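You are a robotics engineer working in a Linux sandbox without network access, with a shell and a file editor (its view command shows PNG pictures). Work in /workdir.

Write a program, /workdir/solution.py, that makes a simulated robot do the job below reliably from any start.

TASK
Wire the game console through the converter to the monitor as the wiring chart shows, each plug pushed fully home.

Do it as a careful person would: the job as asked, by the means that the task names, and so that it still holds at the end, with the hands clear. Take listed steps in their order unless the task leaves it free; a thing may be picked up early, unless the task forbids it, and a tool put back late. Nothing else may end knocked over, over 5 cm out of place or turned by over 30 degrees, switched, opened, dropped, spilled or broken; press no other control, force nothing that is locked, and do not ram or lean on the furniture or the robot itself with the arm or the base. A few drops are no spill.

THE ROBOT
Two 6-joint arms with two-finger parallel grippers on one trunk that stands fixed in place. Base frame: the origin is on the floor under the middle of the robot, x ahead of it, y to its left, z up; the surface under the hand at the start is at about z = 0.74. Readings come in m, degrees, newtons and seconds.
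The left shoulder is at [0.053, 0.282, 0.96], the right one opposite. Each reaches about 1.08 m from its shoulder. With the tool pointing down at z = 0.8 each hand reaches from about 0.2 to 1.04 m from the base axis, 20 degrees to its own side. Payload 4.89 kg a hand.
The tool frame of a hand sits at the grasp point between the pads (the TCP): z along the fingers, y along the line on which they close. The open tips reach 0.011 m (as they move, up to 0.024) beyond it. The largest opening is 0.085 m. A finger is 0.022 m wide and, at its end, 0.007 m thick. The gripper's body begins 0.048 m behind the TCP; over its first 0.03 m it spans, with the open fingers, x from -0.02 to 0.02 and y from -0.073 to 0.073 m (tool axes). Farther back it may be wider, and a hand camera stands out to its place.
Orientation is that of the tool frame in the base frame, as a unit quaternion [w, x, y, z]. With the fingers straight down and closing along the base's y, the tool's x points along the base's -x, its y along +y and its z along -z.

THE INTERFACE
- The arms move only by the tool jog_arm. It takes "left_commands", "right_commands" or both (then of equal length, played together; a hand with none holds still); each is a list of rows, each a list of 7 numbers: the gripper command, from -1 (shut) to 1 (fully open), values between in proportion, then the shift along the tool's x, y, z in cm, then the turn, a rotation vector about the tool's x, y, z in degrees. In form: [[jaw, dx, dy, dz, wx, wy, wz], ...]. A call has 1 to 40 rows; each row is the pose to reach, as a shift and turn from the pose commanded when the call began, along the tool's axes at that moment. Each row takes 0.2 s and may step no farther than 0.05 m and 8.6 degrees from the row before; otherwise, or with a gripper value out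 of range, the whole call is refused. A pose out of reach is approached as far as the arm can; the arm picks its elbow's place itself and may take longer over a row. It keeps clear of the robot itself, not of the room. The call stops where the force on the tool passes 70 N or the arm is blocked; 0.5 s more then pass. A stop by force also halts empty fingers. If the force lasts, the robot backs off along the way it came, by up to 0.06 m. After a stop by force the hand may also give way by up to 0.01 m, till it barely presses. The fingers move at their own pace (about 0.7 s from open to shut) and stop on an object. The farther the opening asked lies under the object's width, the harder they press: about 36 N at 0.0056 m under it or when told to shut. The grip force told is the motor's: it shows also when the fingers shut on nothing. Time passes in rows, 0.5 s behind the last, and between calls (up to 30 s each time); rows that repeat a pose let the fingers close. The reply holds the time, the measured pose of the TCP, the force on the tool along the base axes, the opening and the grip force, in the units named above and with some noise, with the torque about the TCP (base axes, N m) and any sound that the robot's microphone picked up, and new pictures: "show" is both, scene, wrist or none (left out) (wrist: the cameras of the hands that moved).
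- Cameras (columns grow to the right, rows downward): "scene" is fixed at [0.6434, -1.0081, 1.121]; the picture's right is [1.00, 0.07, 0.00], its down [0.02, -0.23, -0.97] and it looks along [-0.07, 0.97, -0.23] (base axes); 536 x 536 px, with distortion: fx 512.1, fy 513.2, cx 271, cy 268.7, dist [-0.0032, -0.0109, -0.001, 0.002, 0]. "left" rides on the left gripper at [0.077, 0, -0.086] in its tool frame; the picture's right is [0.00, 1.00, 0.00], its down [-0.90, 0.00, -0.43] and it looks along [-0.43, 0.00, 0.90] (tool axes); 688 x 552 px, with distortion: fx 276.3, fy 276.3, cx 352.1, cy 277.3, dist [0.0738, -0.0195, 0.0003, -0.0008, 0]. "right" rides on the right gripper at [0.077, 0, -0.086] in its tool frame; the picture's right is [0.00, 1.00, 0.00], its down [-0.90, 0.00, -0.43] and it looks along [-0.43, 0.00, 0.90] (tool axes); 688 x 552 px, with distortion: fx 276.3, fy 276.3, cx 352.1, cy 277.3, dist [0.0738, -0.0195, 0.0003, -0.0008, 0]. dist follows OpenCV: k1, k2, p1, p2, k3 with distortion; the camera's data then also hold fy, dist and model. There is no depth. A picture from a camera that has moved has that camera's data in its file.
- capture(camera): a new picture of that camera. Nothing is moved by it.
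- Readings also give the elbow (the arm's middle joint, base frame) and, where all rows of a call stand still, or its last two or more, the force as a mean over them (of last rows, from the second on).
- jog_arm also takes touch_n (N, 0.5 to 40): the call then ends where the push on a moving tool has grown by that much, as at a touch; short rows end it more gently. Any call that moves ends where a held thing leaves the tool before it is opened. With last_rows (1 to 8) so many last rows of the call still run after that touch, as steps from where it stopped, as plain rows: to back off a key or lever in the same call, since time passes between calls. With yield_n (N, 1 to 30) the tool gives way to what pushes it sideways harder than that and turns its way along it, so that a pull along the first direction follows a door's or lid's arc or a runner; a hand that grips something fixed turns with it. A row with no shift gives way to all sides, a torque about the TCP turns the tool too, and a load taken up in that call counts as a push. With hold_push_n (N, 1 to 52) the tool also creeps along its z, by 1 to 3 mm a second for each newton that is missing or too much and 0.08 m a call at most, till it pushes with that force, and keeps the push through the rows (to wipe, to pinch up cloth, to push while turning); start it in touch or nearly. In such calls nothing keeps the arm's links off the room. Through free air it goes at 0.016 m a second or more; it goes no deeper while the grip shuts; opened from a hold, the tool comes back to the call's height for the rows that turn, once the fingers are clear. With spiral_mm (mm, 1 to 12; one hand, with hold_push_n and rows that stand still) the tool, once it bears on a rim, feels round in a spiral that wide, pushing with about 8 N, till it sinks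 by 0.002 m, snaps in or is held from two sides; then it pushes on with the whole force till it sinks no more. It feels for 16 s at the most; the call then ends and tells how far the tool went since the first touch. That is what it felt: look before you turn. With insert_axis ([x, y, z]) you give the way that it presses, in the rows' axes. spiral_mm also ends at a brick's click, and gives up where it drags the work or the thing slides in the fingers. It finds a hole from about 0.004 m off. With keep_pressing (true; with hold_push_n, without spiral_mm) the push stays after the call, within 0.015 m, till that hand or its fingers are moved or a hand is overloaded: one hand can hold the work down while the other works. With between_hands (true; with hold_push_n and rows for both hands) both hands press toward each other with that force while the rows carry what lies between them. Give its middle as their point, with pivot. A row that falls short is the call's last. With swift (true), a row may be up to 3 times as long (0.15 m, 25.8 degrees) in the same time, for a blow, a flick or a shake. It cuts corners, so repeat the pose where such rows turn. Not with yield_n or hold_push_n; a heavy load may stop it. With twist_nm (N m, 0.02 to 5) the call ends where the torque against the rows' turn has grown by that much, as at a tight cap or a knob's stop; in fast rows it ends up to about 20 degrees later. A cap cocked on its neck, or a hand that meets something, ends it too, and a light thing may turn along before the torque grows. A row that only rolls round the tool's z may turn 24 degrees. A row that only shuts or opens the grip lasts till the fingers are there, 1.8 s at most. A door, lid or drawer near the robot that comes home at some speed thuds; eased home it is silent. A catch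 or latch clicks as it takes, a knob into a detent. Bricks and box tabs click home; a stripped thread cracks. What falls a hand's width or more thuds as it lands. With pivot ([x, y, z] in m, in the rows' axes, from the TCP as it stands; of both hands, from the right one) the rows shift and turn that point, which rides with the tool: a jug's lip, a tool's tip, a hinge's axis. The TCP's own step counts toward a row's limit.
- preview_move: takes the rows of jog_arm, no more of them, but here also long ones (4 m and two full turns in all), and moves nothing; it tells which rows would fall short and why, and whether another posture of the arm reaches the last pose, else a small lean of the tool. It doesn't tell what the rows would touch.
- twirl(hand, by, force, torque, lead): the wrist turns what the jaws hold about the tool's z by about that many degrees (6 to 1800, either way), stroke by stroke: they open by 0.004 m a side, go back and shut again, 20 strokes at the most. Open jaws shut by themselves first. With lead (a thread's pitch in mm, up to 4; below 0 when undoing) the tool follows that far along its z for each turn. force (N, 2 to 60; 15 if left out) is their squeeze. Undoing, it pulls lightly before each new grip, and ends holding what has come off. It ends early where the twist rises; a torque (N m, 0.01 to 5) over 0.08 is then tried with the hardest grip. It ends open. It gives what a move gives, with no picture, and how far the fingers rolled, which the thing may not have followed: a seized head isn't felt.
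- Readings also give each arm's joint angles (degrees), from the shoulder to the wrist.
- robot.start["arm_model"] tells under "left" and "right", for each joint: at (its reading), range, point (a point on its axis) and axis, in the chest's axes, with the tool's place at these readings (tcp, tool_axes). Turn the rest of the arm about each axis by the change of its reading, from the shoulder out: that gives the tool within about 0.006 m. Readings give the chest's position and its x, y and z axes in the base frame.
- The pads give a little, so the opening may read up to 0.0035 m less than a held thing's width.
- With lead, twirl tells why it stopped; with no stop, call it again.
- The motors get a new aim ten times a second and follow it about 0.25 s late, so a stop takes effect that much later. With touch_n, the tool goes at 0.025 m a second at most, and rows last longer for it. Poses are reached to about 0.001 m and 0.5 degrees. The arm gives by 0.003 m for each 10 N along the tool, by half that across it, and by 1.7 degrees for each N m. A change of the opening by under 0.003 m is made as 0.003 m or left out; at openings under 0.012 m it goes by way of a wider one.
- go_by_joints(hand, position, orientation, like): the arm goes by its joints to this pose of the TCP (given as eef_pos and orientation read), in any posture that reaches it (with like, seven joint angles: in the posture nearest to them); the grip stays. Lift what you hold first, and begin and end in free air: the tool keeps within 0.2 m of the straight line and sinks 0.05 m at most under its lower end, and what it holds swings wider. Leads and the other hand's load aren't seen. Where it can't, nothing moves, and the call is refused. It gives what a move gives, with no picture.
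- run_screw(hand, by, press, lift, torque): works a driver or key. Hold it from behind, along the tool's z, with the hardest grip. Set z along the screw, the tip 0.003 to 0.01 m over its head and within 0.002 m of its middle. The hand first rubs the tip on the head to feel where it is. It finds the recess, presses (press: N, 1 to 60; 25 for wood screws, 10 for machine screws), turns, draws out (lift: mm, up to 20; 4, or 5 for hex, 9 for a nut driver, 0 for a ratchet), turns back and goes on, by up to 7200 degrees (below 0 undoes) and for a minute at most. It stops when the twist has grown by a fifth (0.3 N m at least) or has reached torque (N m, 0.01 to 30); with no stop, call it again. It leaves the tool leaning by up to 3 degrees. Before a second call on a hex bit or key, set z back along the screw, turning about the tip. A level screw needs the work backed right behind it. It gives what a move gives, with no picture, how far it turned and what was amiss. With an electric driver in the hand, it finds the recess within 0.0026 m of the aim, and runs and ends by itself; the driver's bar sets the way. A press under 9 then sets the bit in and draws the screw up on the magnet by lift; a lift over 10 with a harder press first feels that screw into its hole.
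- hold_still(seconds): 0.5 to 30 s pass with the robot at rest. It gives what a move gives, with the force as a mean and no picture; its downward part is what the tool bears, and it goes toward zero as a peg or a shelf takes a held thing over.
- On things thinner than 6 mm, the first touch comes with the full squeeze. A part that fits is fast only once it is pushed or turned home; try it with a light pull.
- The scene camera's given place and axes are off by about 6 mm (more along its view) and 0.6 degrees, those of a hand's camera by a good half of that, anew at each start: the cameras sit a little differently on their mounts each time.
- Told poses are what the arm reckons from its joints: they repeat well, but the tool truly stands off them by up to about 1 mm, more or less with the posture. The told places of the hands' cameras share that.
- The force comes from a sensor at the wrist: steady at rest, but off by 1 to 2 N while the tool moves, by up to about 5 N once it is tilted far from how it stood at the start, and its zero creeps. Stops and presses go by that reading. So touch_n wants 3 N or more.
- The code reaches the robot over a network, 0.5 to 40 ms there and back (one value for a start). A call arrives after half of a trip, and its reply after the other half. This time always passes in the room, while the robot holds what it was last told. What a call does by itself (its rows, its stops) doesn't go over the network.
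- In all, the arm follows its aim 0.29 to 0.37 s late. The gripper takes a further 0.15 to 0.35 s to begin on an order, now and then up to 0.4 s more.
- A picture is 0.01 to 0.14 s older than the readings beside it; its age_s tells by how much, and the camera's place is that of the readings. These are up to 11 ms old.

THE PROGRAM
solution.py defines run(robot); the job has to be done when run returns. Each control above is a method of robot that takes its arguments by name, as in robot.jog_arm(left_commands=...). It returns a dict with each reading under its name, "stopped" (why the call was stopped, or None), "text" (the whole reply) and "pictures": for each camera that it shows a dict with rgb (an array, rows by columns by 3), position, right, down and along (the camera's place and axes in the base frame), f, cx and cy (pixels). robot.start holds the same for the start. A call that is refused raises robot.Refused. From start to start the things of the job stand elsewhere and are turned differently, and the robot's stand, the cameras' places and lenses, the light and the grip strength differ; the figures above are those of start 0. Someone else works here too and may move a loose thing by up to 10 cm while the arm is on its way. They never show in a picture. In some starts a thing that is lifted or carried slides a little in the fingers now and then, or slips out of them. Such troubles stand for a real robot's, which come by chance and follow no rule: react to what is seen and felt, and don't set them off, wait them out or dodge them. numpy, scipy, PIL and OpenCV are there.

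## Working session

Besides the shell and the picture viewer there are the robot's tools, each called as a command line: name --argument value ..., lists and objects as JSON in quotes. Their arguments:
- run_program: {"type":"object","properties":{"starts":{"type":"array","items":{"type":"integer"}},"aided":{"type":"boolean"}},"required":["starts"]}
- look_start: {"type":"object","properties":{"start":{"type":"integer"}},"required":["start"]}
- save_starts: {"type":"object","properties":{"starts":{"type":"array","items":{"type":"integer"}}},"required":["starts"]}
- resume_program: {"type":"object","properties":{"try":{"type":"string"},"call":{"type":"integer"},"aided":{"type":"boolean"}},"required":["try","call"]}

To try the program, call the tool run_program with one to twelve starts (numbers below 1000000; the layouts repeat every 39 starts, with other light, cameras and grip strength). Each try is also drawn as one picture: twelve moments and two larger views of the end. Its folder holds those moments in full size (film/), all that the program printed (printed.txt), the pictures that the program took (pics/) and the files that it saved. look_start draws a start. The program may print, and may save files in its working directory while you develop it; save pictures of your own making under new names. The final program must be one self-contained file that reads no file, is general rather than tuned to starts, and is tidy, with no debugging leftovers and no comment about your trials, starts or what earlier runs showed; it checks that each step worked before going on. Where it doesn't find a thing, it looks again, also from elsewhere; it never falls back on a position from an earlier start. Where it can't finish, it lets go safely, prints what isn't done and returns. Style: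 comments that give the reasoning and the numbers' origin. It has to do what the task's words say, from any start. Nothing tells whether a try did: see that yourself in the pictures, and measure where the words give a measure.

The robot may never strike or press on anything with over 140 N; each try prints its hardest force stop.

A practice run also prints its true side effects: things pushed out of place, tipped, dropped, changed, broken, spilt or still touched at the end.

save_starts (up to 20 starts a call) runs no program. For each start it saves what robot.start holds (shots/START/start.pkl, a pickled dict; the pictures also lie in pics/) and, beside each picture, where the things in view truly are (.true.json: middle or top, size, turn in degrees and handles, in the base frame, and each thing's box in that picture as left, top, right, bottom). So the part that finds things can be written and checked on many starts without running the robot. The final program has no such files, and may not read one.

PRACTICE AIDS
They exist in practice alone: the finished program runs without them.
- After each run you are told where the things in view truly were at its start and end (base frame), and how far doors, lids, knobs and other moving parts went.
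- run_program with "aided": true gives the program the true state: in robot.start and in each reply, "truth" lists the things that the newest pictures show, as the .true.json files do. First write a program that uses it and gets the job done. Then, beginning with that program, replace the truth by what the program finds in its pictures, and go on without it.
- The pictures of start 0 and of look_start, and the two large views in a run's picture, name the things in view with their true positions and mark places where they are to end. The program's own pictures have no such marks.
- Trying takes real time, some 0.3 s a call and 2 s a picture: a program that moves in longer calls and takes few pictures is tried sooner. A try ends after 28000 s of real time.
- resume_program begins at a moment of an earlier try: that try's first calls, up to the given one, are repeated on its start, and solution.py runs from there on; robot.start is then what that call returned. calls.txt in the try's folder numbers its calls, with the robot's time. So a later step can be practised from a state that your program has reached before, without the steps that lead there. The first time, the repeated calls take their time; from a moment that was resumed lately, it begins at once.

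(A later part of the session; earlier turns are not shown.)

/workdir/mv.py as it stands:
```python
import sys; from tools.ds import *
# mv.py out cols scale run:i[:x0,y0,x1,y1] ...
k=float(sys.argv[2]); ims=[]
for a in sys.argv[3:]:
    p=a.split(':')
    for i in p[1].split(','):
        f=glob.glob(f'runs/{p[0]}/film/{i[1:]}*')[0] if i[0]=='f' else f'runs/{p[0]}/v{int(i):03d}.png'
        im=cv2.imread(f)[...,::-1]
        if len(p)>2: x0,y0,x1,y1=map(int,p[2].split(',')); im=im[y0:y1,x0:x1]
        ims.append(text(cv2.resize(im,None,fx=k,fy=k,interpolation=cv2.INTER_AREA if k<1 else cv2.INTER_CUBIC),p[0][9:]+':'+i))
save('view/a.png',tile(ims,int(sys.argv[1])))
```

run_program --starts '[140,141,142,143,144,145,146,147,148,149,150,152]'

```text
start 140: the program ran to its end; ended at 401 s after 168 calls; force stops 0; side effects: none; picture: runs/037_start140/film.png
truly, at the start (base frame, m): video lead middle [0.474, 0.234, 0.743]; video lead plug middle [0.501, 0.097, 0.747], turned -156.0 degrees; video lead plug middle [0.559, 0.123, 0.747], turned -156.0 degrees; sound lead middle [0.325, -0.002, 0.733]; sound lead plug middle [0.483, -0.159, 0.746], turned -116.0 degrees; sound lead plug middle [0.509, -0.124, 0.746], turned -119.0 degrees; power lead middle [0.582, -0.158, 0.742]; power lead plug middle [0.537, -0.04, 0.746], turned 11.0 degrees; power lead plug middle [0.58, -0.031, 0.745], turned 11.0 degrees; screen lead middle [0.72, -0.056, 0.742]; screen lead plug middle [0.599, 0.018, 0.745], turned 49.0 degrees; screen lead plug middle [0.628, 0.052, 0.745], turned 49.0 degrees; light switch rocker middle [0.802, 0.377, 1.193], turned to 7.0 degrees (shut -7.0, open 7.0); game console middle [0.627, 0.334, 0.774], turned -41.0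 degrees; door lever middle [0.538, 0.695, 1.021], turned to -0.0 degrees (shut 0.0, open 40.0)
truly, at the end (base frame, m): video lead middle [0.487, 0.057, 0.75]; video lead plug middle [0.613, 0.082, 0.774], turned -45.0 degrees; video lead plug middle [0.573, 0.189, 0.771], turned -41.0 degrees; sound lead middle [0.569, -0.083, 0.751]; sound lead plug middle [0.866, -0.173, 0.774], turned -49.0 degrees; sound lead plug middle [0.53, 0.236, 0.774], turned -42.0 degrees; power lead middle [0.621, -0.087, 0.757]; power lead plug middle [0.656, 0.045, 0.774], turned -45.0 degrees; power lead plug middle [0.755, -0.047, 0.774], turned -50.0 degrees; screen lead middle [0.74, -0.099, 0.751]; screen lead plug middle [0.828, -0.132, 0.774], turned -50.0 degrees; screen lead plug middle [0.69, 0.011, 0.774], turned -45.0 degrees; door lever middle [0.538, 0.695, 1.021], turned to -0.0 degrees (shut 0.0, open 40.0); door middle [0.334, 0.899, 0.999], turned to 0.0 degrees (shut 0.0, open 100.0)
truly, parts that move: light switch rocker turns from -7 (shut) to 7 (open) degrees: 7 at the start, 7 to 7 on the way, 7 at the end; door lever turns from 0 (shut) to 40 (open) degrees: -0 at the start, -0 to -0 on the way, -0 at the end; door turns from 0 (shut) to 100 (open) degrees: 0 at the start, 0 to 0 on the way, 0 at the end
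t 401.2 seated 8

start 141: the program ran to its end; ended at 793 s after 323 calls; force stops 0; side effects: none; picture: runs/037_start141/film.png
truly, at the start (base frame, m): video lead middle [0.441, 0.126, 0.743]; video lead plug middle [0.475, -0.01, 0.747], turned -153.0 degrees; video lead plug middle [0.532, 0.02, 0.747], turned -153.0 degrees; sound lead middle [0.485, -0.258, 0.598]; sound lead plug middle [0.604, -0.249, 0.747], turned -80.0 degrees; sound lead plug middle [0.59, -0.214, 0.747], turned -73.0 degrees; power lead middle [0.682, -0.187, 0.742]; power lead plug middle [0.578, -0.114, 0.746], turned 45.0 degrees; power lead plug middle [0.61, -0.083, 0.745], turned 45.0 degrees; screen lead middle [0.834, -0.213, 0.742]; screen lead plug middle [0.717, -0.133, 0.745], turned 46.0 degrees; screen lead plug middle [0.747, -0.101, 0.745], turned 46.0 degrees; game console middle [0.661, 0.29, 0.774], turned -43.0 degrees; light switch rocker middle [0.837, 0.342, 1.193], turned to 7.0 degrees (shut -7.0, open 7.0)
truly, at the end (base frame, m): video lead middle [0.524, 0.012, 0.753]; video lead plug middle [0.649, 0.046, 0.774], turned -45.0 degrees; video lead plug middle [0.604, 0.147, 0.774], turned -43.0 degrees; sound lead middle [0.59, -0.107, 0.752]; sound lead plug middle [0.894, -0.194, 0.774], turned -72.0 degrees; sound lead plug middle [0.562, 0.195, 0.774], turned -43.0 degrees; power lead middle [0.697, -0.103, 0.756]; power lead plug middle [0.691, 0.01, 0.774], turned -45.0 degrees; power lead plug middle [0.837, -0.036, 0.774], turned -71.0 degrees; screen lead middle [0.708, -0.175, 0.753]; screen lead plug middle [0.725, -0.024, 0.774], turned -45.0 degrees; screen lead plug middle [0.874, -0.142, 0.774], turned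 -71.0 degrees; door lever middle [0.573, 0.66, 1.021], turned to -0.0 degrees (shut 0.0, open 40.0); door middle [0.369, 0.864, 0.999], turned to 0.0 degrees (shut 0.0, open 100.0)
truly, parts that move: light switch rocker turns from -7 (shut) to 7 (open) degrees: 7 at the start, 7 to 7 on the way, 7 at the end; door lever turns from 0 (shut) to 40 (open) degrees: -0 at the start, -0 to -0 on the way, -0 at the end; door turns from 0 (shut) to 100 (open) degrees: 0 at the start, 0 to 0 on the way, 0 at the end
t 792.9 seated 8

start 142: the program ran to its end; ended at 439 s after 186 calls; force stops 0; side effects: none; picture: runs/037_start142/film.png
truly, at the start (base frame, m): video lead middle [0.462, 0.101, 0.743]; video lead plug middle [0.51, -0.031, 0.747], turned -147.0 degrees; video lead plug middle [0.563, 0.004, 0.747], turned -147.0 degrees; sound lead middle [0.517, -0.106, 0.742]; sound lead plug middle [0.684, -0.252, 0.746], turned -130.0 degrees; sound lead plug middle [0.712, -0.218, 0.746], turned -130.0 degrees; power lead middle [0.715, -0.125, 0.742]; power lead plug middle [0.604, -0.064, 0.746], turned 51.0 degrees; power lead plug middle [0.631, -0.03, 0.745], turned 51.0 degrees; screen lead middle [0.916, -0.161, 0.742]; screen lead plug middle [0.792, -0.093, 0.745], turned 52.0 degrees; screen lead plug middle [0.819, -0.058, 0.745], turned 52.0 degrees; game console middle [0.645, 0.263, 0.774], turned -52.0 degrees; light switch rocker middle [0.837, 0.342, 1.193], turned to 7.0 degrees (shut -7.0, open 7.0)
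truly, at the end (base frame, m): video lead middle [0.506, 0.001, 0.754]; video lead plug middle [0.649, 0.046, 0.774], turned -45.0 degrees; video lead plug middle [0.566, 0.131, 0.774], turned -52.0 degrees; sound lead middle [0.649, 0.03, 0.761]; sound lead plug middle [0.988, -0.098, 0.774], turned -44.0 degrees; sound lead plug middle [0.532, 0.186, 0.774], turned -52.0 degrees; power lead middle [0.736, -0.089, 0.756]; power lead plug middle [0.691, 0.01, 0.774], turned -45.0 degrees; power lead plug middle [0.865, 0.015, 0.774], turned -43.0 degrees; screen lead middle [0.786, -0.155, 0.752]; screen lead plug middle [0.725, -0.024, 0.774], turned -45.0 degrees; screen lead plug middle [0.946, -0.061, 0.774], turned -43.0 degrees; door lever middle [0.573, 0.66, 1.021], turned to -0.0 degrees (shut 0.0, open 40.0); door middle [0.369, 0.864, 0.999], turned to 0.0 degrees (shut 0.0, open 100.0)
truly, parts that move: light switch rocker turns from -7 (shut) to 7 (open) degrees: 7 at the start, 7 to 7 on the way, 7 at the end; door lever turns from 0 (shut) to 40 (open) degrees: -0 at the start, -0 to -0 on the way, -0 at the end; door turns from 0 (shut) to 100 (open) degrees: 0 at the start, 0 to 0 on the way, 0 at the end
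t 438.6 seated 8

start 143: the program ran to its end; ended at 462 s after 192 calls; force stops 0; side effects: none; picture: runs/037_start143/film.png
truly, at the start (base frame, m): video lead middle [0.556, 0.313, 0.743]; video lead plug middle [0.547, 0.173, 0.747], turned -170.0 degrees; video lead plug middle [0.61, 0.184, 0.747], turned -170.0 degrees; sound lead middle [0.483, 0.193, 0.742]; sound lead plug middle [0.452, -0.011, 0.746], turned 149.0 degrees; sound lead plug middle [0.49, -0.033, 0.746], turned 150.0 degrees; power lead middle [0.518, -0.08, 0.742]; power lead plug middle [0.519, 0.047, 0.746], turned -11.0 degrees; power lead plug middle [0.562, 0.038, 0.745], turned -11.0 degrees; screen lead middle [0.676, -0.133, 0.742]; screen lead plug middle [0.618, -0.004, 0.745], turned 15.0 degrees; screen lead plug middle [0.661, 0.008, 0.745], turned 15.0 degrees; rig monitor middle [0.772, -0.215, 0.852], turned -92.0 degrees; game console middle [0.828, 0.234, 0.774], turned -93.0 degrees
truly, at the end (base frame, m): video lead middle [0.557, 0.146, 0.752]; video lead plug middle [0.691, 0.074, 0.774], turned -90.0 degrees; video lead plug middle [0.683, 0.188, 0.774], turned -94.0 degrees; sound lead middle [0.523, -0.038, 0.749]; sound lead plug middle [0.683, -0.296, 0.774], turned -92.0 degrees; sound lead plug middle [0.694, 0.251, 0.774], turned -93.0 degrees; power lead middle [0.572, -0.051, 0.757]; power lead plug middle [0.696, 0.018, 0.774], turned -90.0 degrees; power lead plug middle [0.687, -0.128, 0.774], turned -92.0 degrees; screen lead middle [0.668, -0.158, 0.75]; screen lead plug middle [0.696, -0.03, 0.774], turned -90.0 degrees; screen lead plug middle [0.683, -0.24, 0.774], turned -92.0 degrees
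truly, parts that move: light switch rocker turns from -7 (shut) to 7 (open) degrees: 7 at the start, 7 to 7 on the way, 7 at the end
t 461.6 seated 8

start 144: the program ran to its end; ended at 390 s after 158 calls; force stops 0; side effects: none; picture: runs/037_start144/film.png
truly, at the start (base frame, m): video lead middle [0.647, 0.132, 0.743]; video lead plug middle [0.644, -0.008, 0.747], turned -168.0 degrees; video lead plug middle [0.706, 0.005, 0.747], turned -168.0 degrees; sound lead middle [0.583, -0.051, 0.742]; sound lead plug middle [0.68, -0.252, 0.746], turned -148.0 degrees; sound lead plug middle [0.718, -0.229, 0.746], turned -148.0 degrees; power lead middle [0.747, -0.181, 0.743]; power lead plug middle [0.638, -0.117, 0.746], turned 51.0 degrees; power lead plug middle [0.666, -0.084, 0.745], turned 50.0 degrees; screen lead middle [0.913, -0.133, 0.742]; screen lead plug middle [0.775, -0.104, 0.745], turned 69.0 degrees; screen lead plug middle [0.79, -0.063, 0.745], turned 69.0 degrees; game console middle [0.73, 0.276, 0.774], turned -51.0 degrees; light switch rocker middle [0.908, 0.342, 1.193], turned to 7.0 degrees (shut -7.0, open 7.0); door lever middle [0.644, 0.66, 1.021], turned to -0.0 degrees (shut 0.0, open 40.0)
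truly, at the end (base frame, m): video lead middle [0.636, 0.12, 0.751]; video lead plug middle [0.72, 0.046, 0.774], turned -45.0 degrees; video lead plug middle [0.655, 0.141, 0.774], turned -51.0 degrees; sound lead middle [0.691, -0.109, 0.75]; sound lead plug middle [1.001, -0.185, 0.774], turned -45.0 degrees; sound lead plug middle [0.619, 0.195, 0.774], turned -51.0 degrees; power lead middle [0.748, -0.122, 0.756]; power lead plug middle [0.762, 0.01, 0.774], turned -45.0 degrees; power lead plug middle [0.881, -0.068, 0.774], turned -45.0 degrees; screen lead middle [0.89, -0.125, 0.75]; screen lead plug middle [0.796, -0.024, 0.774], turned -45.0 degrees; screen lead plug middle [0.96, -0.148, 0.774], turned -45.0 degrees; door middle [0.44, 0.864, 0.999], turned to 0.0 degrees (shut 0.0, open 100.0); door lever middle [0.644, 0.66, 1.021], turned to -0.0 degrees (shut 0.0, open 40.0)
truly, parts that move: light switch rocker turns from -7 (shut) to 7 (open) degrees: 7 at the start, 7 to 7 on the way, 7 at the end; door lever turns from 0 (shut) to 40 (open) degrees: -0 at the start, -0 to -0 on the way, -0 at the end; door turns from 0 (shut) to 100 (open) degrees: 0 at the start, 0 to 0 on the way, 0 at the end
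t 390.2 seated 8

start 145: the program ran to its end; ended at 535 s after 233 calls; force stops 0; side effects: none; picture: runs/037_start145/film.png
truly, at the start (base frame, m): video lead middle [0.497, 0.101, 0.743]; video lead plug middle [0.529, -0.035, 0.747], turned -154.0 degrees; video lead plug middle [0.586, -0.007, 0.747], turned -154.0 degrees; sound lead middle [0.487, -0.084, 0.742]; sound lead plug middle [0.652, -0.223, 0.746], turned -137.0 degrees; sound lead plug middle [0.684, -0.193, 0.746], turned -137.0 degrees; power lead middle [0.714, -0.195, 0.743]; power lead plug middle [0.605, -0.133, 0.746], turned 55.0 degrees; power lead plug middle [0.631, -0.098, 0.745], turned 55.0 degrees; screen lead middle [0.82, -0.211, 0.742]; screen lead plug middle [0.705, -0.129, 0.745], turned 46.0 degrees; screen lead plug middle [0.736, -0.098, 0.745], turned 46.0 degrees; game console middle [0.661, 0.215, 0.774], turned -46.0 degrees; light switch rocker middle [0.872, 0.307, 1.193], turned to 7.0 degrees (shut -7.0, open 7.0); door lever middle [0.609, 0.625, 1.021], turned to -0.0 degrees (shut 0.0, open 40.0)
truly, at the end (base frame, m): video lead middle [0.541, -0.02, 0.752]; video lead plug middle [0.684, 0.011, 0.774], turned -45.0 degrees; video lead plug middle [0.616, 0.097, 0.773], turned -47.0 degrees; sound lead middle [0.674, -0.164, 0.752]; sound lead plug middle [0.963, -0.24, 0.774], turned -40.0 degrees; sound lead plug middle [0.578, 0.149, 0.774], turned -47.0 degrees; power lead middle [0.694, -0.162, 0.755]; power lead plug middle [0.727, -0.026, 0.774], turned -45.0 degrees; power lead plug middle [0.832, -0.134, 0.773], turned -40.0 degrees; screen lead middle [0.755, -0.23, 0.754]; screen lead plug middle [0.761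, -0.06, 0.774], turned -45.0 degrees; screen lead plug middle [0.918, -0.206, 0.774], turned -40.0 degrees; door lever middle [0.609, 0.625, 1.021], turned to -0.0 degrees (shut 0.0, open 40.0); door middle [0.404, 0.829, 0.999], turned to 0.0 degrees (shut 0.0, open 100.0)
truly, parts that move: light switch rocker turns from -7 (shut) to 7 (open) degrees: 7 at the start, 7 to 7 on the way, 7 at the end; door lever turns from 0 (shut) to 40 (open) degrees: -0 at the start, -0 to -0 on the way, -0 at the end; door turns from 0 (shut) to 100 (open) degrees: 0 at the start, 0 to 0 on the way, 0 at the end
t 534.8 seated 8

start 146: the program ran to its end; ended at 399 s after 160 calls; force stops 0; side effects: none; picture: runs/037_start146/film.png
truly, at the start (base frame, m): video lead middle [0.462, 0.239, 0.742]; video lead plug middle [0.545, 0.126, 0.747], turned -130.0 degrees; video lead plug middle [0.586, 0.175, 0.747], turned -130.0 degrees; sound lead middle [0.527, -0.027, 0.742]; sound lead plug middle [0.689, -0.181, 0.746], turned -128.0 degrees; sound lead plug middle [0.716, -0.147, 0.746], turned -128.0 degrees; power lead middle [0.746, -0.067, 0.742]; power lead plug middle [0.637, -0.005, 0.746], turned 50.0 degrees; power lead plug middle [0.665, 0.029, 0.745], turned 50.0 degrees; screen lead middle [0.851, -0.093, 0.742]; screen lead plug middle [0.75, 0.007, 0.745], turned 37.0 degrees; screen lead plug middle [0.786, 0.033, 0.745], turned 37.0 degrees; game console middle [0.717, 0.365, 0.774], turned -41.0 degrees; rig monitor middle [0.972, -0.032, 0.852], turned -47.0 degrees
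truly, at the end (base frame, m): video lead middle [0.584, 0.092, 0.753]; video lead plug middle [0.719, 0.117, 0.774], turned -45.0 degrees; video lead plug middle [0.664, 0.22, 0.774], turned -41.0 degrees; sound lead middle [0.673, -0.052, 0.75]; sound lead plug middle [0.968, -0.152, 0.774], turned -47.0 degrees; sound lead plug middle [0.62, 0.267, 0.774], turned -41.0 degrees; power lead middle [0.727, -0.064, 0.755]; power lead plug middle [0.762, 0.08, 0.774], turned -45.0 degrees; power lead plug middle [0.851, -0.032, 0.774], turned -47.0 degrees; screen lead middle [0.868, -0.088, 0.752]; screen lead plug middle [0.796, 0.046, 0.774], turned -45.0 degrees; screen lead plug middle [0.928, -0.114, 0.774], turned -47.0 degrees; door middle [0.44, 0.935, 0.999], turned to 0.0 degrees (shut 0.0, open 100.0)
truly, parts that move: door turns from 0 (shut) to 100 (open) degrees: 0 at the start, 0 to 0 on the way, 0 at the end; door lever turns from 0 (shut) to 40 (open) degrees: -0 at the start, -0 to -0 on the way, -0 at the end
t 399.0 seated 8

start 147: the program ran to its end; ended at 473 s after 188 calls; force stops 0; side effects: none; picture: runs/037_start147/film.png
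truly, at the start (base frame, m): video lead middle [0.45, -0.056, 0.742]; video lead plug middle [0.414, -0.191, 0.747], turned 178.0 degrees; video lead plug middle [0.478, -0.193, 0.747], turned 178.0 degrees; sound lead middle [0.226, -0.311, 0.737]; sound lead plug middle [0.263, -0.529, 0.746], turned -162.0 degrees; sound lead plug middle [0.307, -0.52, 0.746], turned -160.0 degrees; power lead middle [0.442, -0.477, 0.742]; power lead plug middle [0.365, -0.376, 0.746], turned 27.0 degrees; power lead plug middle [0.404, -0.356, 0.745], turned 27.0 degrees; screen lead middle [0.638, -0.663, 0.742]; screen lead plug middle [0.543, -0.557, 0.745], turned 33.0 degrees; screen lead plug middle [0.58, -0.533, 0.745], turned 33.0 degrees; game console middle [0.649, -0.163, 0.774], turned -96.0 degrees; light switch rocker middle [0.834, -0.25, 1.193], turned to 7.0 degrees (shut -7.0, open 7.0); door lever middle [0.872, 0.162, 1.021], turned to -0.0 degrees (shut 0.0, open 40.0); rig monitor middle [0.717, -0.524, 0.852], turned -91.0 degrees
truly, at the end (base frame, m): video lead middle [0.364, -0.251, 0.754]; video lead plug middle [0.492, -0.326, 0.774], turned -90.0 degrees; video lead plug middle [0.501, -0.205, 0.774], turned -95.0 degrees; sound lead middle [0.413, -0.425, 0.752]; sound lead plug middle [0.637, -0.671, 0.774], turned 91.0 degrees; sound lead plug middle [0.513, -0.142, 0.774], turned -95.0 degrees; power lead middle [0.469, -0.484, 0.754]; power lead plug middle [0.496, -0.382, 0.774], turned -89.0 degrees; power lead plug middle [0.627, -0.503, 0.774], turned -88.0 degrees; screen lead middle [0.458, -0.578, 0.751]; screen lead plug middle [0.496, -0.43, 0.774], turned -90.0 degrees; screen lead plug middle [0.632, -0.615, 0.774],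 turned -88.0 degrees
truly, parts that move: light switch rocker turns from -7 (shut) to 7 (open) degrees: 7 at the start, 7 to 7 on the way, 7 at the end; door lever turns from 0 (shut) to 40 (open) degrees: -0 at the start, -0 to -0 on the way, -0 at the end
t 472.8 seated 8

start 148: the program ran to its end; ended at 416 s after 168 calls; force stops 0; side effects: none; picture: runs/037_start148/film.png
truly, at the start (base frame, m): video lead middle [0.42, 0.139, 0.743]; video lead plug middle [0.542, 0.07, 0.747], turned -110.0 degrees; video lead plug middle [0.559, 0.13, 0.747], turned -103.0 degrees; sound lead middle [0.385, 0.132, 0.741]; sound lead plug middle [0.525, -0.034, 0.746], turned -135.0 degrees; sound lead plug middle [0.564, -0.01, 0.746], turned -132.0 degrees; power lead middle [0.756, -0.122, 0.742]; power lead plug middle [0.656, -0.044, 0.746], turned 42.0 degrees; power lead plug middle [0.689, -0.015, 0.745], turned 42.0 degrees; screen lead middle [0.752, -0.017, 0.742]; screen lead plug middle [0.63, 0.06, 0.745], turned 43.0 degrees; screen lead plug middle [0.663, 0.09, 0.745], turned 43.0 degrees; game console middle [0.673, 0.371, 0.774], turned -46.0 degrees; light switch rocker middle [0.872, 0.448, 1.193], turned to 7.0 degrees (shut -7.0, open 7.0)
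truly, at the end (base frame, m): video lead middle [0.571, 0.109, 0.76]; video lead plug middle [0.684, 0.152, 0.774], turned -45.0 degrees; video lead plug middle [0.607, 0.231, 0.774], turned -46.0 degrees; sound lead middle [0.636, -0.036, 0.753]; sound lead plug middle [0.926, -0.126, 0.774], turned -50.0 degrees; sound lead plug middle [0.568, 0.282, 0.774], turned -46.0 degrees; power lead middle [0.745, -0.043, 0.757]; power lead plug middle [0.727, 0.116, 0.774], turned -45.0 degrees; power lead plug middle [0.816, 0.002, 0.774], turned -50.0 degrees; screen lead middle [0.801, -0.052, 0.757]; screen lead plug middle [0.761, 0.082, 0.774], turned -45.0 degrees; screen lead plug middle [0.888, -0.084, 0.774], turned -50.0 degrees; door lever middle [0.609, 0.766, 1.021], turned to -0.0 degrees (shut 0.0, open 40.0); door middle [0.404, 0.97, 0.999], turned to 0.0 degrees (shut 0.0, open 100.0)
truly, parts that move: light switch rocker turns from -7 (shut) to 7 (open) degrees: 7 at the start, 7 to 7 on the way, 7 at the end; door lever turns from 0 (shut) to 40 (open) degrees: -0 at the start, -0 to -0 on the way, -0 at the end; door turns from 0 (shut) to 100 (open) degrees: 0 at the start, 0 to 0 on the way, 0 at the end
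t 415.9 seated 8

start 149: the program ran to its end; ended at 443 s after 195 calls; force stops 0; side effects: none; picture: runs/037_start149/film.png
truly, at the start (base frame, m): video lead middle [0.415, 0.258, 0.742]; video lead plug middle [0.417, 0.117, 0.747], turned -166.0 degrees; video lead plug middle [0.479, 0.133, 0.747], turned -166.0 degrees; sound lead middle [0.355, 0.051, 0.742]; sound lead plug middle [0.474, -0.117, 0.746], turned -165.0 degrees; sound lead plug middle [0.517, -0.106, 0.746], turned -165.0 degrees; power lead middle [0.588, -0.093, 0.742]; power lead plug middle [0.516, 0.012, 0.746], turned 25.0 degrees; power lead plug middle [0.556, 0.03, 0.745], turned 25.0 degrees; screen lead middle [0.741, -0.103, 0.742]; screen lead plug middle [0.612, -0.044, 0.745], turned 56.0 degrees; screen lead plug middle [0.636, -0.007, 0.745], turned 56.0 degrees; game console middle [0.598, 0.301, 0.774], turned -45.0 degrees; light switch rocker middle [0.802, 0.377, 1.193], turned to 7.0 degrees (shut -7.0, open 7.0)
truly, at the end (base frame, m): video lead middle [0.468, 0.045, 0.752]; video lead plug middle [0.613, 0.081, 0.774], turned -45.0 degrees; video lead plug middle [0.535, 0.16, 0.774], turned -45.0 degrees; sound lead middle [0.567, -0.115, 0.75]; sound lead plug middle [0.867, -0.192, 0.774], turned -48.0 degrees; sound lead plug middle [0.495, 0.209, 0.774], turned -45.0 degrees; power lead middle [0.626, -0.1, 0.756]; power lead plug middle [0.656, 0.045, 0.774], turned -45.0 degrees; power lead plug middle [0.753, -0.069, 0.774], turned -47.0 degrees; screen lead middle [0.732, -0.112, 0.757]; screen lead plug middle [0.69, 0.011, 0.774], turned -45.0 degrees; screen lead plug middle [0.827, -0.152, 0.774], turned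 -50.0 degrees; door middle [0.334, 0.899, 0.999], turned to 0.0 degrees (shut 0.0, open 100.0)
truly, parts that move: light switch rocker turns from -7 (shut) to 7 (open) degrees: 7 at the start, 7 to 7 on the way, 7 at the end; door turns from 0 (shut) to 100 (open) degrees: 0 at the start, 0 to 0 on the way, 0 at the end; door lever turns from 0 (shut) to 40 (open) degrees: -0 at the start, -0 to -0 on the way, -0 at the end
t 443.3 seated 8

start 150: the program ran to its end; ended at 538 s after 236 calls; force stops 0; side effects: none; picture: runs/037_start150/film.png
truly, at the start (base frame, m): video lead middle [0.377, 0.183, 0.74]; video lead plug middle [0.452, 0.065, 0.747], turned -134.0 degrees; video lead plug middle [0.497, 0.111, 0.747], turned -134.0 degrees; sound lead middle [0.437, -0.033, 0.742]; sound lead plug middle [0.555, -0.201, 0.746], turned -165.0 degrees; sound lead plug middle [0.598, -0.19, 0.746], turned -165.0 degrees; power lead middle [0.673, -0.17, 0.742]; power lead plug middle [0.579, -0.086, 0.746], turned 38.0 degrees; power lead plug middle [0.614, -0.059, 0.745], turned 38.0 degrees; screen lead middle [0.684, -0.101, 0.742]; screen lead plug middle [0.59, 0.01, 0.745], turned 9.0 degrees; screen lead plug middle [0.634, 0.017, 0.745], turned 9.0 degrees; game console middle [0.65, 0.269, 0.774], turned -49.0 degrees; light switch rocker middle [0.837, 0.342, 1.193], turned to 7.0 degrees (shut -7.0, open 7.0); door lever middle [0.573, 0.66, 1.021], turned to -0.0 degrees (shut 0.0, open 40.0); rig monitor middle [0.906, -0.096, 0.852], turned -48.0 degrees
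truly, at the end (base frame, m): video lead middle [0.509, 0.009, 0.753]; video lead plug middle [0.649, 0.046, 0.774], turned -45.0 degrees; video lead plug middle [0.58, 0.133, 0.774], turned -49.0 degrees; sound lead middle [0.61, -0.142, 0.75]; sound lead plug middle [0.901, -0.216, 0.774], turned -47.0 degrees; sound lead plug middle [0.543, 0.185, 0.774], turned -48.0 degrees; power lead middle [0.671, -0.122, 0.758]; power lead plug middle [0.692, 0.009, 0.774], turned -43.0 degrees; power lead plug middle [0.785, -0.095, 0.774], turned -47.0 degrees; screen lead middle [0.701, -0.185, 0.755]; screen lead plug middle [0.725, -0.024, 0.774], turned -45.0 degrees; screen lead plug middle [0.861, -0.177, 0.774], turned -47.0 degrees; door lever middle [0.573, 0.66, 1.021], turned to -0.0 degrees (shut 0.0, open 40.0); door middle [0.369, 0.864, 0.999], turned to 0.0 degrees (shut 0.0, open 100.0)
truly, parts that move: light switch rocker turns from -7 (shut) to 7 (open) degrees: 7 at the start, 7 to 7 on the way, 7 at the end; door lever turns from 0 (shut) to 40 (open) degrees: -0 at the start, -0 to -0 on the way, -0 at the end; door turns from 0 (shut) to 100 (open) degrees: 0 at the start, 0 to 0 on the way, 0 at the end
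t 538.4 seated 8

start 152: the program ran to its end; ended at 365 s after 154 calls; force stops 0; side effects: none; picture: runs/037_start152/film.png
truly, at the start (base frame, m): video lead middle [0.402, 0.078, 0.743]; video lead plug middle [0.523, 0.007, 0.747], turned -107.0 degrees; video lead plug middle [0.542, 0.068, 0.747], turned -107.0 degrees; sound lead middle [0.515, -0.06, 0.744]; sound lead plug middle [0.61, -0.255, 0.746], turned -149.0 degrees; sound lead plug middle [0.648, -0.232, 0.746], turned -149.0 degrees; power lead middle [0.652, -0.171, 0.742]; power lead plug middle [0.561, -0.083, 0.746], turned 36.0 degrees; power lead plug middle [0.596, -0.058, 0.745], turned 36.0 degrees; screen lead middle [0.876, -0.175, 0.742]; screen lead plug middle [0.751, -0.125, 0.745], turned 72.0 degrees; screen lead plug middle [0.765, -0.083, 0.745], turned 72.0 degrees; game console middle [0.639, 0.279, 0.774], turned -40.0 degrees; light switch rocker middle [0.837, 0.342, 1.193], turned to 7.0 degrees (shut -7.0, open 7.0); door lever middle [0.573, 0.66, 1.021], turned to -0.0 degrees (shut 0.0, open 40.0)
truly, at the end (base frame, m): video lead middle [0.505, 0.039, 0.751]; video lead plug middle [0.649, 0.046, 0.774], turned -45.0 degrees; video lead plug middle [0.59, 0.133, 0.774], turned -40.0 degrees; sound lead middle [0.666, -0.043, 0.751]; sound lead plug middle [0.924, -0.199, 0.774], turned -51.0 degrees; sound lead plug middle [0.545, 0.179, 0.774], turned -40.0 degrees; power lead middle [0.677, -0.121, 0.757]; power lead plug middle [0.691, 0.01, 0.774], turned -45.0 degrees; power lead plug middle [0.815, -0.071, 0.774], turned -51.0 degrees; screen lead middle [0.803, -0.135, 0.754]; screen lead plug middle [0.725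, -0.024, 0.774], turned -45.0 degrees; screen lead plug middle [0.886, -0.157, 0.774], turned -51.0 degrees; door lever middle [0.573, 0.66, 1.021], turned to -0.0 degrees (shut 0.0, open 40.0); door middle [0.369, 0.864, 0.999], turned to 0.0 degrees (shut 0.0, open 100.0)
truly, parts that move: light switch rocker turns from -7 (shut) to 7 (open) degrees: 7 at the start, 7 to 7 on the way, 7 at the end; door lever turns from 0 (shut) to 40 (open) degrees: -0 at the start, -0 to -0 on the way, -0 at the end; door turns from 0 (shut) to 100 (open) degrees: 0 at the start, 0 to 0 on the way, 0 at the end
t 364.9 seated 8
```

```bash
cd /workdir && ./sm '037*' | sed -E 's/\|[a-z]{4}\.[A-Z0-9]+ //g' | cut -c1-700; ./sm 037_start140; grep -n "next_port\|heard" runs/037_start140/log.txt | cut -c1-150 | head -12; ./lg 037_start140 160 166 | grep -v ' r [0-9]'
```

```text
140(23):  |37 moni.INPUT v7 FETCH v8 v9 c23 |64 conv.SCREE v11 c42 FETCH v12 |88 conv.VIDEO v14 c97 FETCH v15 |142 conv.5VIN v21 checkT
141(24):  |27 moni.SOUND v5 c38 [converter is in way] |60 moni.SOUND v11 c14 [converter is in way] checkT |117 moni.SOUND v23 c22 FETCH v24 [converter is in way] checkT |274 conv.SCREE v47 v48 c278 FETCH v49 [plug slipped in fingers] |295 conv.SCREE v51 checkT
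142(25):  |47 cons.SOUND v10 v11 c33 FETCH v12 c29 FETCH v13 |97 moni.INPUT v17 c39 FETCH v18 |151 conv.SCREE v24 c31 FETCH v25 checkT
143(26):  |22 cons.SOUND v5 v6 c45 FETCH v7 nosnap jabF jabT |53 cons.VIDEO v9 c135 FETCH v10 |77 conv.VIDEO v12 c28 FETCH v13 |101 moni.INPUT v15 FETCH v16 |157 conv.5VIN v22 c39 FETCH v23 checkT
144(27):  |67 moni.INPUT v11 FETCH v12 |93 moni.5VOUT v14 c269 FETCH v15 |132 conv.SCREE v19 checkT
145(28):  |22 cons.SOUND v5 v6 c56 FETCH v7 c50 FETCH v8 nosnap jabF jabF c1432 [plug did not go home] |86 cons.VIDEO v14 c47 FETCH v15 |110 conv.VIDEO v17 c16 FETCH v18 c16 |163 conv.5VIN v25 c75 FETCH v26 c40 FETCH v27 |198 conv.SCREE v29 c167 FETCH v30 checkT
146(29):  |22 cons.VIDEO v5 c15 FETCH v6 |78 moni.INPUT v13 FETCH v14 |134 conv.5VIN v20 checkT
147(30):  |11 moni.SOUND v3 FETCH v4 v5 |36 cons.SOUND v7 v8 FETCH v9 |63 cons.VIDEO v11 c23 FETCH v12 |87 conv.VIDEO v14 c350 FETCH v15 |154 conv.5VIN v23 c32 FETCH v24 checkT
148(31):  |50 moni.INPUT v8 [plug slipped in fingers] |60 conv.VIDEO v10 c125 FETCH v11 |86 moni.5VOUT v13 c39 FETCH v14 |142 conv.5VIN v21 checkT
149(32):  |35 cons.VIDEO v6 c25 FETCH v7 |89 moni.INPUT v13 [plug slipped in fingers] |116 conv.SCREE v17 nosnap jabF jabF [plug did not go home] |160 conv.5VIN v23 c104 FETCH v24 checkT
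150(33):  |50 cons.SOUND v8 v9 nosnap jabT |114 moni.5VOUT v18 c59 FETCH v19 c61 FETCH v20 c58 FETCH v21 c58 FETCH pop@137! v22 v23 c30 FETCH v24 c30 [fingers did not get down round plug] checkF |177 conv.5VIN v30 v31 FETCH v32 v33 FETCH v34 v35 FETCH v36 checkT
152(35):  |20 cons.SOUND v4 c45 FETCH v5 |44 cons.VIDEO v7 c113 FETCH v8 |128 conv.5VIN v18 checkT
140(23):  |moni.SOUND |cons.SOUND |37 moni.INPUT v7 FETCH v8 v9 c23 |64 conv.SCREE v11 c42 FETCH v12 |88 conv.VIDEO v14 c97 FETCH v15 |cons.VIDEO |moni.5VOUT |142 conv.5VIN v21 checkT
10:[5 t14] next_port  -> monitor SOUND IN
31:[17 t59]   jog r 13 {'touch_n': 25.0} P[864.3, -175.5, 792.5] h40.6 l-0.2 F [-21.0, -0.1, 4.3] w 11.5  {'heard': 'snap'} 
36:[20 t63] next_port  -> console SOUND OUT
61:[34 t106]   jog r 13 {'touch_n': 25.0} P[528.4, 234.5, 795.6] h48.7 l-0.5 F [-23.6, -1.9, 4.7] w 11.5  {'heard': 'snap'} 
66:[37 t110] next_port  -> monitor INPUT B
105:[61 t180]   jog r 9 {'touch_n': 25.0} P[827.5, -132.9, 796.1] h40.6 l-0.5 F [-23.3, 0.1, 2.0] w 20.6  {'heard': 'snap'} 
110:[64 t184] next_port  -> converter SCREEN OUT
144:[85 t230]   jog r 9 {'touch_n': 25.0} P[690.4, 11.4, 795.4] h44.9 l-0.3 F [-21.6, -0.2, 4.7] w 20.6  {'heard': 'snap'} 
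149:[88 t234] next_port  -> converter VIDEO IN
183:[109 t277]   jog r 8 {'touch_n': 25.0} P[616.4, 84.8, 793.5] h44.9 l-0.3 F [-24.5, -0.5, 5.0] w 33.9  {'heard': 'snap'} 
188:[112 t281] next_port  -> console VIDEO OUT
209:[124 t309]   jog r 8 {'touch_n': 25.0} P[573.6, 189.0, 793.9] h48.6 l9.5 F [-24.8, -1.8, 4.7] w 33.9  {'heard': 'snap'} 
[161] VIEW 24 look_from
[161] refit <converter [661,59.1] h45.0 s0.92 v0.65> -> True <converter [662,59.4] h45.0 s0.93 v0.98>
[161] offset -> (0.94 0.31 0.26)
[161] offset -> (0.87 -0.66 -0.53)
[161] offset -> (0.84 0.17 -0.59)
[163] VIEW 25 look_from
[163] refit <monitor [820,-102.2] h40.8 s0.97 v0.73> -> True <monitor [820,-101.5] h40.4 s0.97 v0.76>
[163] offset -> (0.87 0.05 -0.35)
[163] offset -> (0.84 0.57 0.09)
[163] offset -> (0.92 0.18 0.33)
[163] check -> True
[165] VIEW 26 look_from
```

```bash
cd /workdir && ./lg 037_start140 112 127; ./lg 037_start140 157 160;  python mv.py 2 1.6 037_start140:23:150,130,520,330 037_start140:26:250,130,620,330 037_start140:24:300,130,670,330 037_start140:18:170,130,540,330
```

```text
[112] r 4 P[614,83,853.7] h45.0 l0.9 F [-0,-0,-0.5] w 44.1 
[112] next_port -> console VIDEO OUT
[113] r 17 P[576,88,831.1] h-64.7 l0.3 F [0,-0,0.8] w 44.1 
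[114] VIEW 17 inspect
[114] note_plugs -> (<video [567,105.6] h-64 s0.96>)
[114] clutter <video [567,105.6] h-64 s0.96> 8
[114] approach -> (<video [567,105.6] h-64 s0.96> H(video l10 [-15,0,22.6]))
[115] r 6 P[559,123,782.9] h-63.9 l10.0 F [0,0,0.5] w 44.1 
[116] r 5 T7 P[559,123,766.8] h-63.9 l10.0 F [0,-0,0.0] w 44.1 
[117] r 1 P[559,122,766.8] h-63.9 l10.0 F [0,-0,0.3] w 33.9 
[118] r 10 T25 P[560,123,766.8] h-63.9 l10.0 F [0,0,1.2] w 33.9 TOUCH
[118] pick -> H(video l10 [-15,-0,22.3])
[119] r 3 T7 P[559,122,824.1] h-63.9 l10.0 F [0,0,-0.4] w 33.9 
[120] r 18 T7 P[554,166,838.6] h48.2 l11.9 F [-1,-0,0.1] w 33.9 
[121] VIEW 18 aim_at
[121] offset -> (0.67 -2.33 -0.22)
[121] refit <console [544,240.1] h48.5 s0.97 v0.73> -> True <console [544,240.3] h48.6 s0.96 v0.43>
[121] aim_at -> P[573,188,793.6] h48.6 l10.0
[122] r 4 P[565,179,793.4] h48.3 l9.9 F [-1,-0,0.3] w 33.9 
[123] r 8 P[569,184,794.4] h48.4 l9.3 F [-15,-0,5.2] w 33.9 
[124] r 8 T25 P[573,189,793.9] h48.6 l9.5 F [-24,-1,4.7] w 33.9 {'heard': 'snap'} 
[124] push -> True
[125] r 2 P[573,188,793.6] h48.6 l10.5 F [-8,-1,1.0] w 33.9 
[126] r 1 P[573,188,793.6] h48.6 l10.3 F [-1,-0,-0.2] w 44.1 
[127] r 4 P[572,188,852.9] h48.6 l10.8 F [-1,-0,-0.4] w 44.1 
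[127] next_port -> monitor 5 V OUT
[157] r 4 P[654,43,853.4] h44.9 l1.1 F [-0,-0,-0.2] w 21.3 
[158] r 6 P[507,198,869.5] h48.6 l10.0 F [-0,-0,0.0] w 85.1 
[159] VIEW 23 look_from
[159] refit <console [544,240.3] h48.6 s0.96 v0.43> -> True <console [544,239.9] h48.6 s0.95 v0.93>
[159] offset -> (0.90 -1.17 0.58)
[159] offset -> (0.88 -0.50 -0.01)
[160] r 6 P[622,19,870.4] h45.2 l9.8 F [-0,0,0.0] w 85.1 
```

View /workdir/view/a.png

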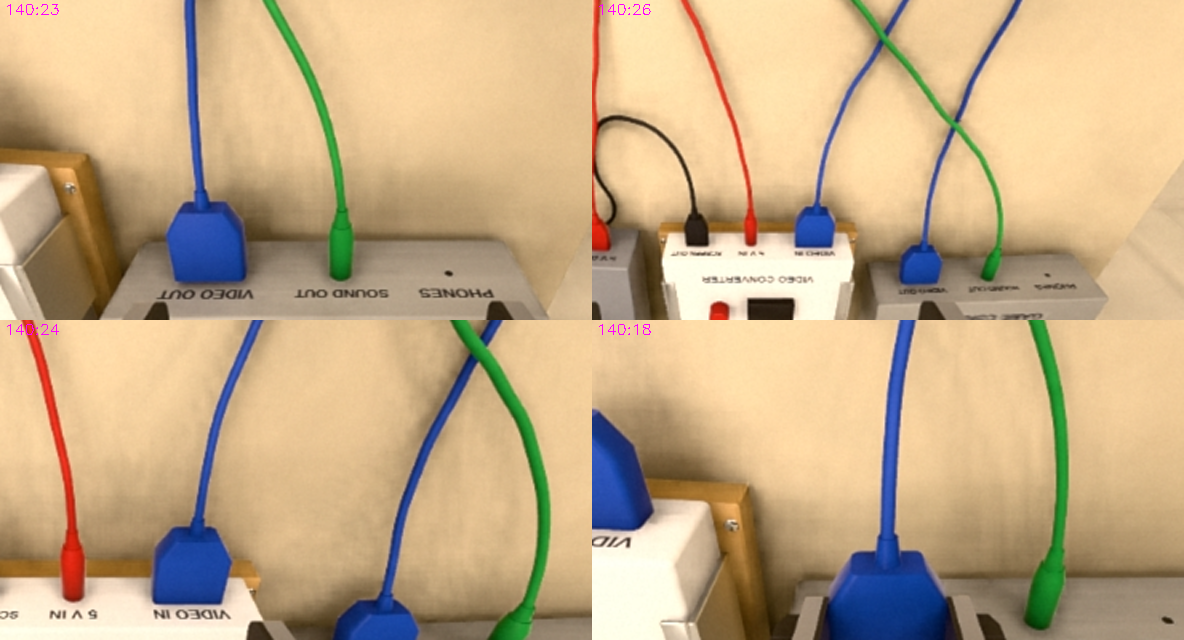

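```bash
cd /workdir && ./lg 037_start141 0 135 190 | grep -E "slide_path|refit|search|PRINT|T38|next_port" | cut -c1-190; python mv.py 4 0.45 037_start141:0,1,2,3,6,8,9,10,12,14,24,26
```

```text
[3] search_devices -> <console [575,198.0] h47.2 s0.98 v1.00> <converter [696,23.4] h45.1 s0.96 v1.00> <monitor [859,-62.3] h9.5 s0.78 v0.87>
[3] search_devices -> <monitor [859,-62.0] h9.2 s0.95 v0.73>
[3] slide_path -> (<monitor [859,-62.0] h9.2 s0.95 v0.73> <monitor [868,-109.0] h15.2 s0.95 v0.73>)
[7] l 16 T38 P[902,67,784.7] h-83.2 l17.3 F [-0,-0,0.2] w 66.3 TOUCH
[13] refit <monitor [861,-71.9] h9.2 s0.95 v0.73> -> True <monitor [863,-75.7] h10.3 s0.97 v1.00>
[13] slide_path -> (<monitor [863,-75.7] h10.3 s0.97 v1.00> <monitor [870,-107.7] h16.3 s0.97 v1.00>)
[16] r 13 T38 P[897,62,784.8] h-90.1 l17.7 F [-3,1,0.9] w 69.9 TOUCH
[19] refit <monitor [863,-75.7] h10.3 s0.97 v1.00> -> True <monitor [863,-76.4] h10.5 s0.97 v1.00>
[19] slide_path -> (<monitor [863,-76.4] h10.5 s0.97 v1.00> <monitor [871,-108.5] h16.5 s0.97 v1.00>)
[22] r 13 T38 P[895,62,784.9] h-90.9 l17.9 F [-4,1,0.9] w 69.9 TOUCH
[25] refit <monitor [863,-76.4] h10.5 s0.97 v1.00> -> True <monitor [863,-76.1] h10.4 s0.97 v1.00>
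[27] next_port -> monitor SOUND IN
[36] refit <monitor [863,-76.1] h10.4 s0.97 v1.00> -> True <monitor [863,-76.1] h10.6 s0.95 v0.78>
[42] PRINT monitor SOUND IN: the converter is in the way
[42] slide_path -> (<monitor [863,-76.1] h10.6 s0.95 v0.78> <monitor [871,-108.1] h16.6 s0.95 v0.78>)
[45] r 13 T38 P[894,62,784.4] h-91.6 l17.9 F [-6,4,0.8] w 69.9 TOUCH
[48] refit <monitor [863,-76.1] h10.6 s0.95 v0.78> -> True <monitor [864,-76.8] h10.5 s0.97 v1.00>
[48] slide_path -> (<monitor [864,-76.8] h10.5 s0.97 v1.00> <monitor [871,-108.8] h16.5 s0.97 v1.00>)
[51] r 13 T38 P[895,62,785.5] h-91.4 l17.9 F [-6,3,0.3] w 69.9 TOUCH
[54] refit <monitor [864,-76.8] h10.5 s0.97 v1.00> -> True <monitor [863,-77.5] h10.8 s0.97 v1.00>
[54] slide_path -> (<monitor [863,-77.5] h10.8 s0.97 v1.00> <monitor [871,-109.5] h16.8 s0.97 v1.00>)
[57] r 13 T38 P[894,62,785.5] h-92.6 l18.0 F [-4,1,1.2] w 69.9 TOUCH
[60] refit <monitor [863,-77.5] h10.8 s0.97 v1.00> -> True <monitor [863,-78.0] h10.7 s0.97 v1.00>
[60] next_port -> monitor SOUND IN
[69] refit <monitor [863,-78.0] h10.7 s0.97 v1.00> -> True <monitor [863,-78.1] h10.7 s0.95 v0.78>
[75] PRINT monitor SOUND IN: the converter is in the way
[75] slide_path -> (<monitor [863,-78.1] h10.7 s0.95 v0.78> <monitor [871,-110.1] h16.7 s0.95 v0.78>)
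[78] r 13 T38 P[894,62,785.3] h-92.3 l18.0 F [-1,0,1.6] w 69.5 TOUCH
[81] refit <monitor [863,-78.1] h10.7 s0.95 v0.78> -> True <monitor [863,-78.4] h10.7 s0.97 v1.00>
[81] slide_path -> (<monitor [863,-78.4] h10.7 s0.97 v1.00> <monitor [871,-110.4] h16.7 s0.97 v1.00>)
[84] r 13 T38 P[894,61,785.0] h-92.9 l18.1 F [-1,0,2.0] w 69.9 TOUCH
[87] refit <monitor [863,-78.4] h10.7 s0.97 v1.00> -> True <monitor [863,-78.9] h10.9 s0.97 v1.00>
[87] slide_path -> (<monitor [863,-78.9] h10.9 s0.97 v1.00> <monitor [871,-110.9] h16.9 s0.97 v1.00>)
[90] r 13 T38 P[893,61,785.3] h-93.1 l18.1 F [-5,2,1.1] w 69.5 TOUCH
[93] refit <monitor [863,-78.9] h10.9 s0.97 v1.00> -> True <monitor [863,-79.8] h10.9 s0.97 v1.00>
[95] refit <console [575,198.0] h47.2 s0.98 v1.00> -> True <console [575,198.1] h47.1 s0.98 v0.93>
[97] refit <converter [696,23.4] h45.1 s0.96 v1.00> -> True <converter [696,23.6] h44.9 s0.96 v1.00>
[99] refit <monitor [863,-79.8] h10.9 s0.97 v1.00> -> True <monitor [864,-79.5] h10.8 s0.97 v0.85>
[99] slide_path -> (<monitor [864,-79.5] h10.8 s0.97 v0.85> <monitor [871,-111.5] h16.8 s0.97 v0.85>)
[102] r 13 T38 P[894,61,786.5] h-92.8 l18.1 F [-5,4,-0.4] w 69.2 TOUCH
[105] refit <monitor [864,-79.5] h10.8 s0.97 v0.85> -> True <monitor [863,-80.3] h10.8 s0.97 v1.00>
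[105] slide_path -> (<monitor [863,-80.3] h10.8 s0.97 v1.00> <monitor [870,-112.3] h16.8 s0.97 v1.00>)
[108] r 13 T38 P[893,62,784.9] h-92.8 l18.0 F [-5,2,1.5] w 69.5 TOUCH
[111] refit <monitor [863,-80.3] h10.8 s0.97 v1.00> -> True <monitor [864,-80.7] h11.1 s0.97 v1.00>
[111] slide_path -> (<monitor [864,-80.7] h11.1 s0.97 v1.00> <monitor [872,-114.4] h18.6 s0.97 v1.00>)
[114] r 14 T38 P[892,62,786.4] h-92.8 l17.8 F [-6,3,2.3] w 69.5 TOUCH
[117] refit <monitor [864,-80.7] h11.1 s0.97 v1.00> -> True <monitor [863,-80.3] h11.1 s0.97 v1.00>
[117] next_port -> monitor SOUND IN
[135] refit <monitor [863,-80.3] h11.1 s0.97 v1.00> -> True <monitor [863,-80.2] h11.0 s0.96 v0.78>
```

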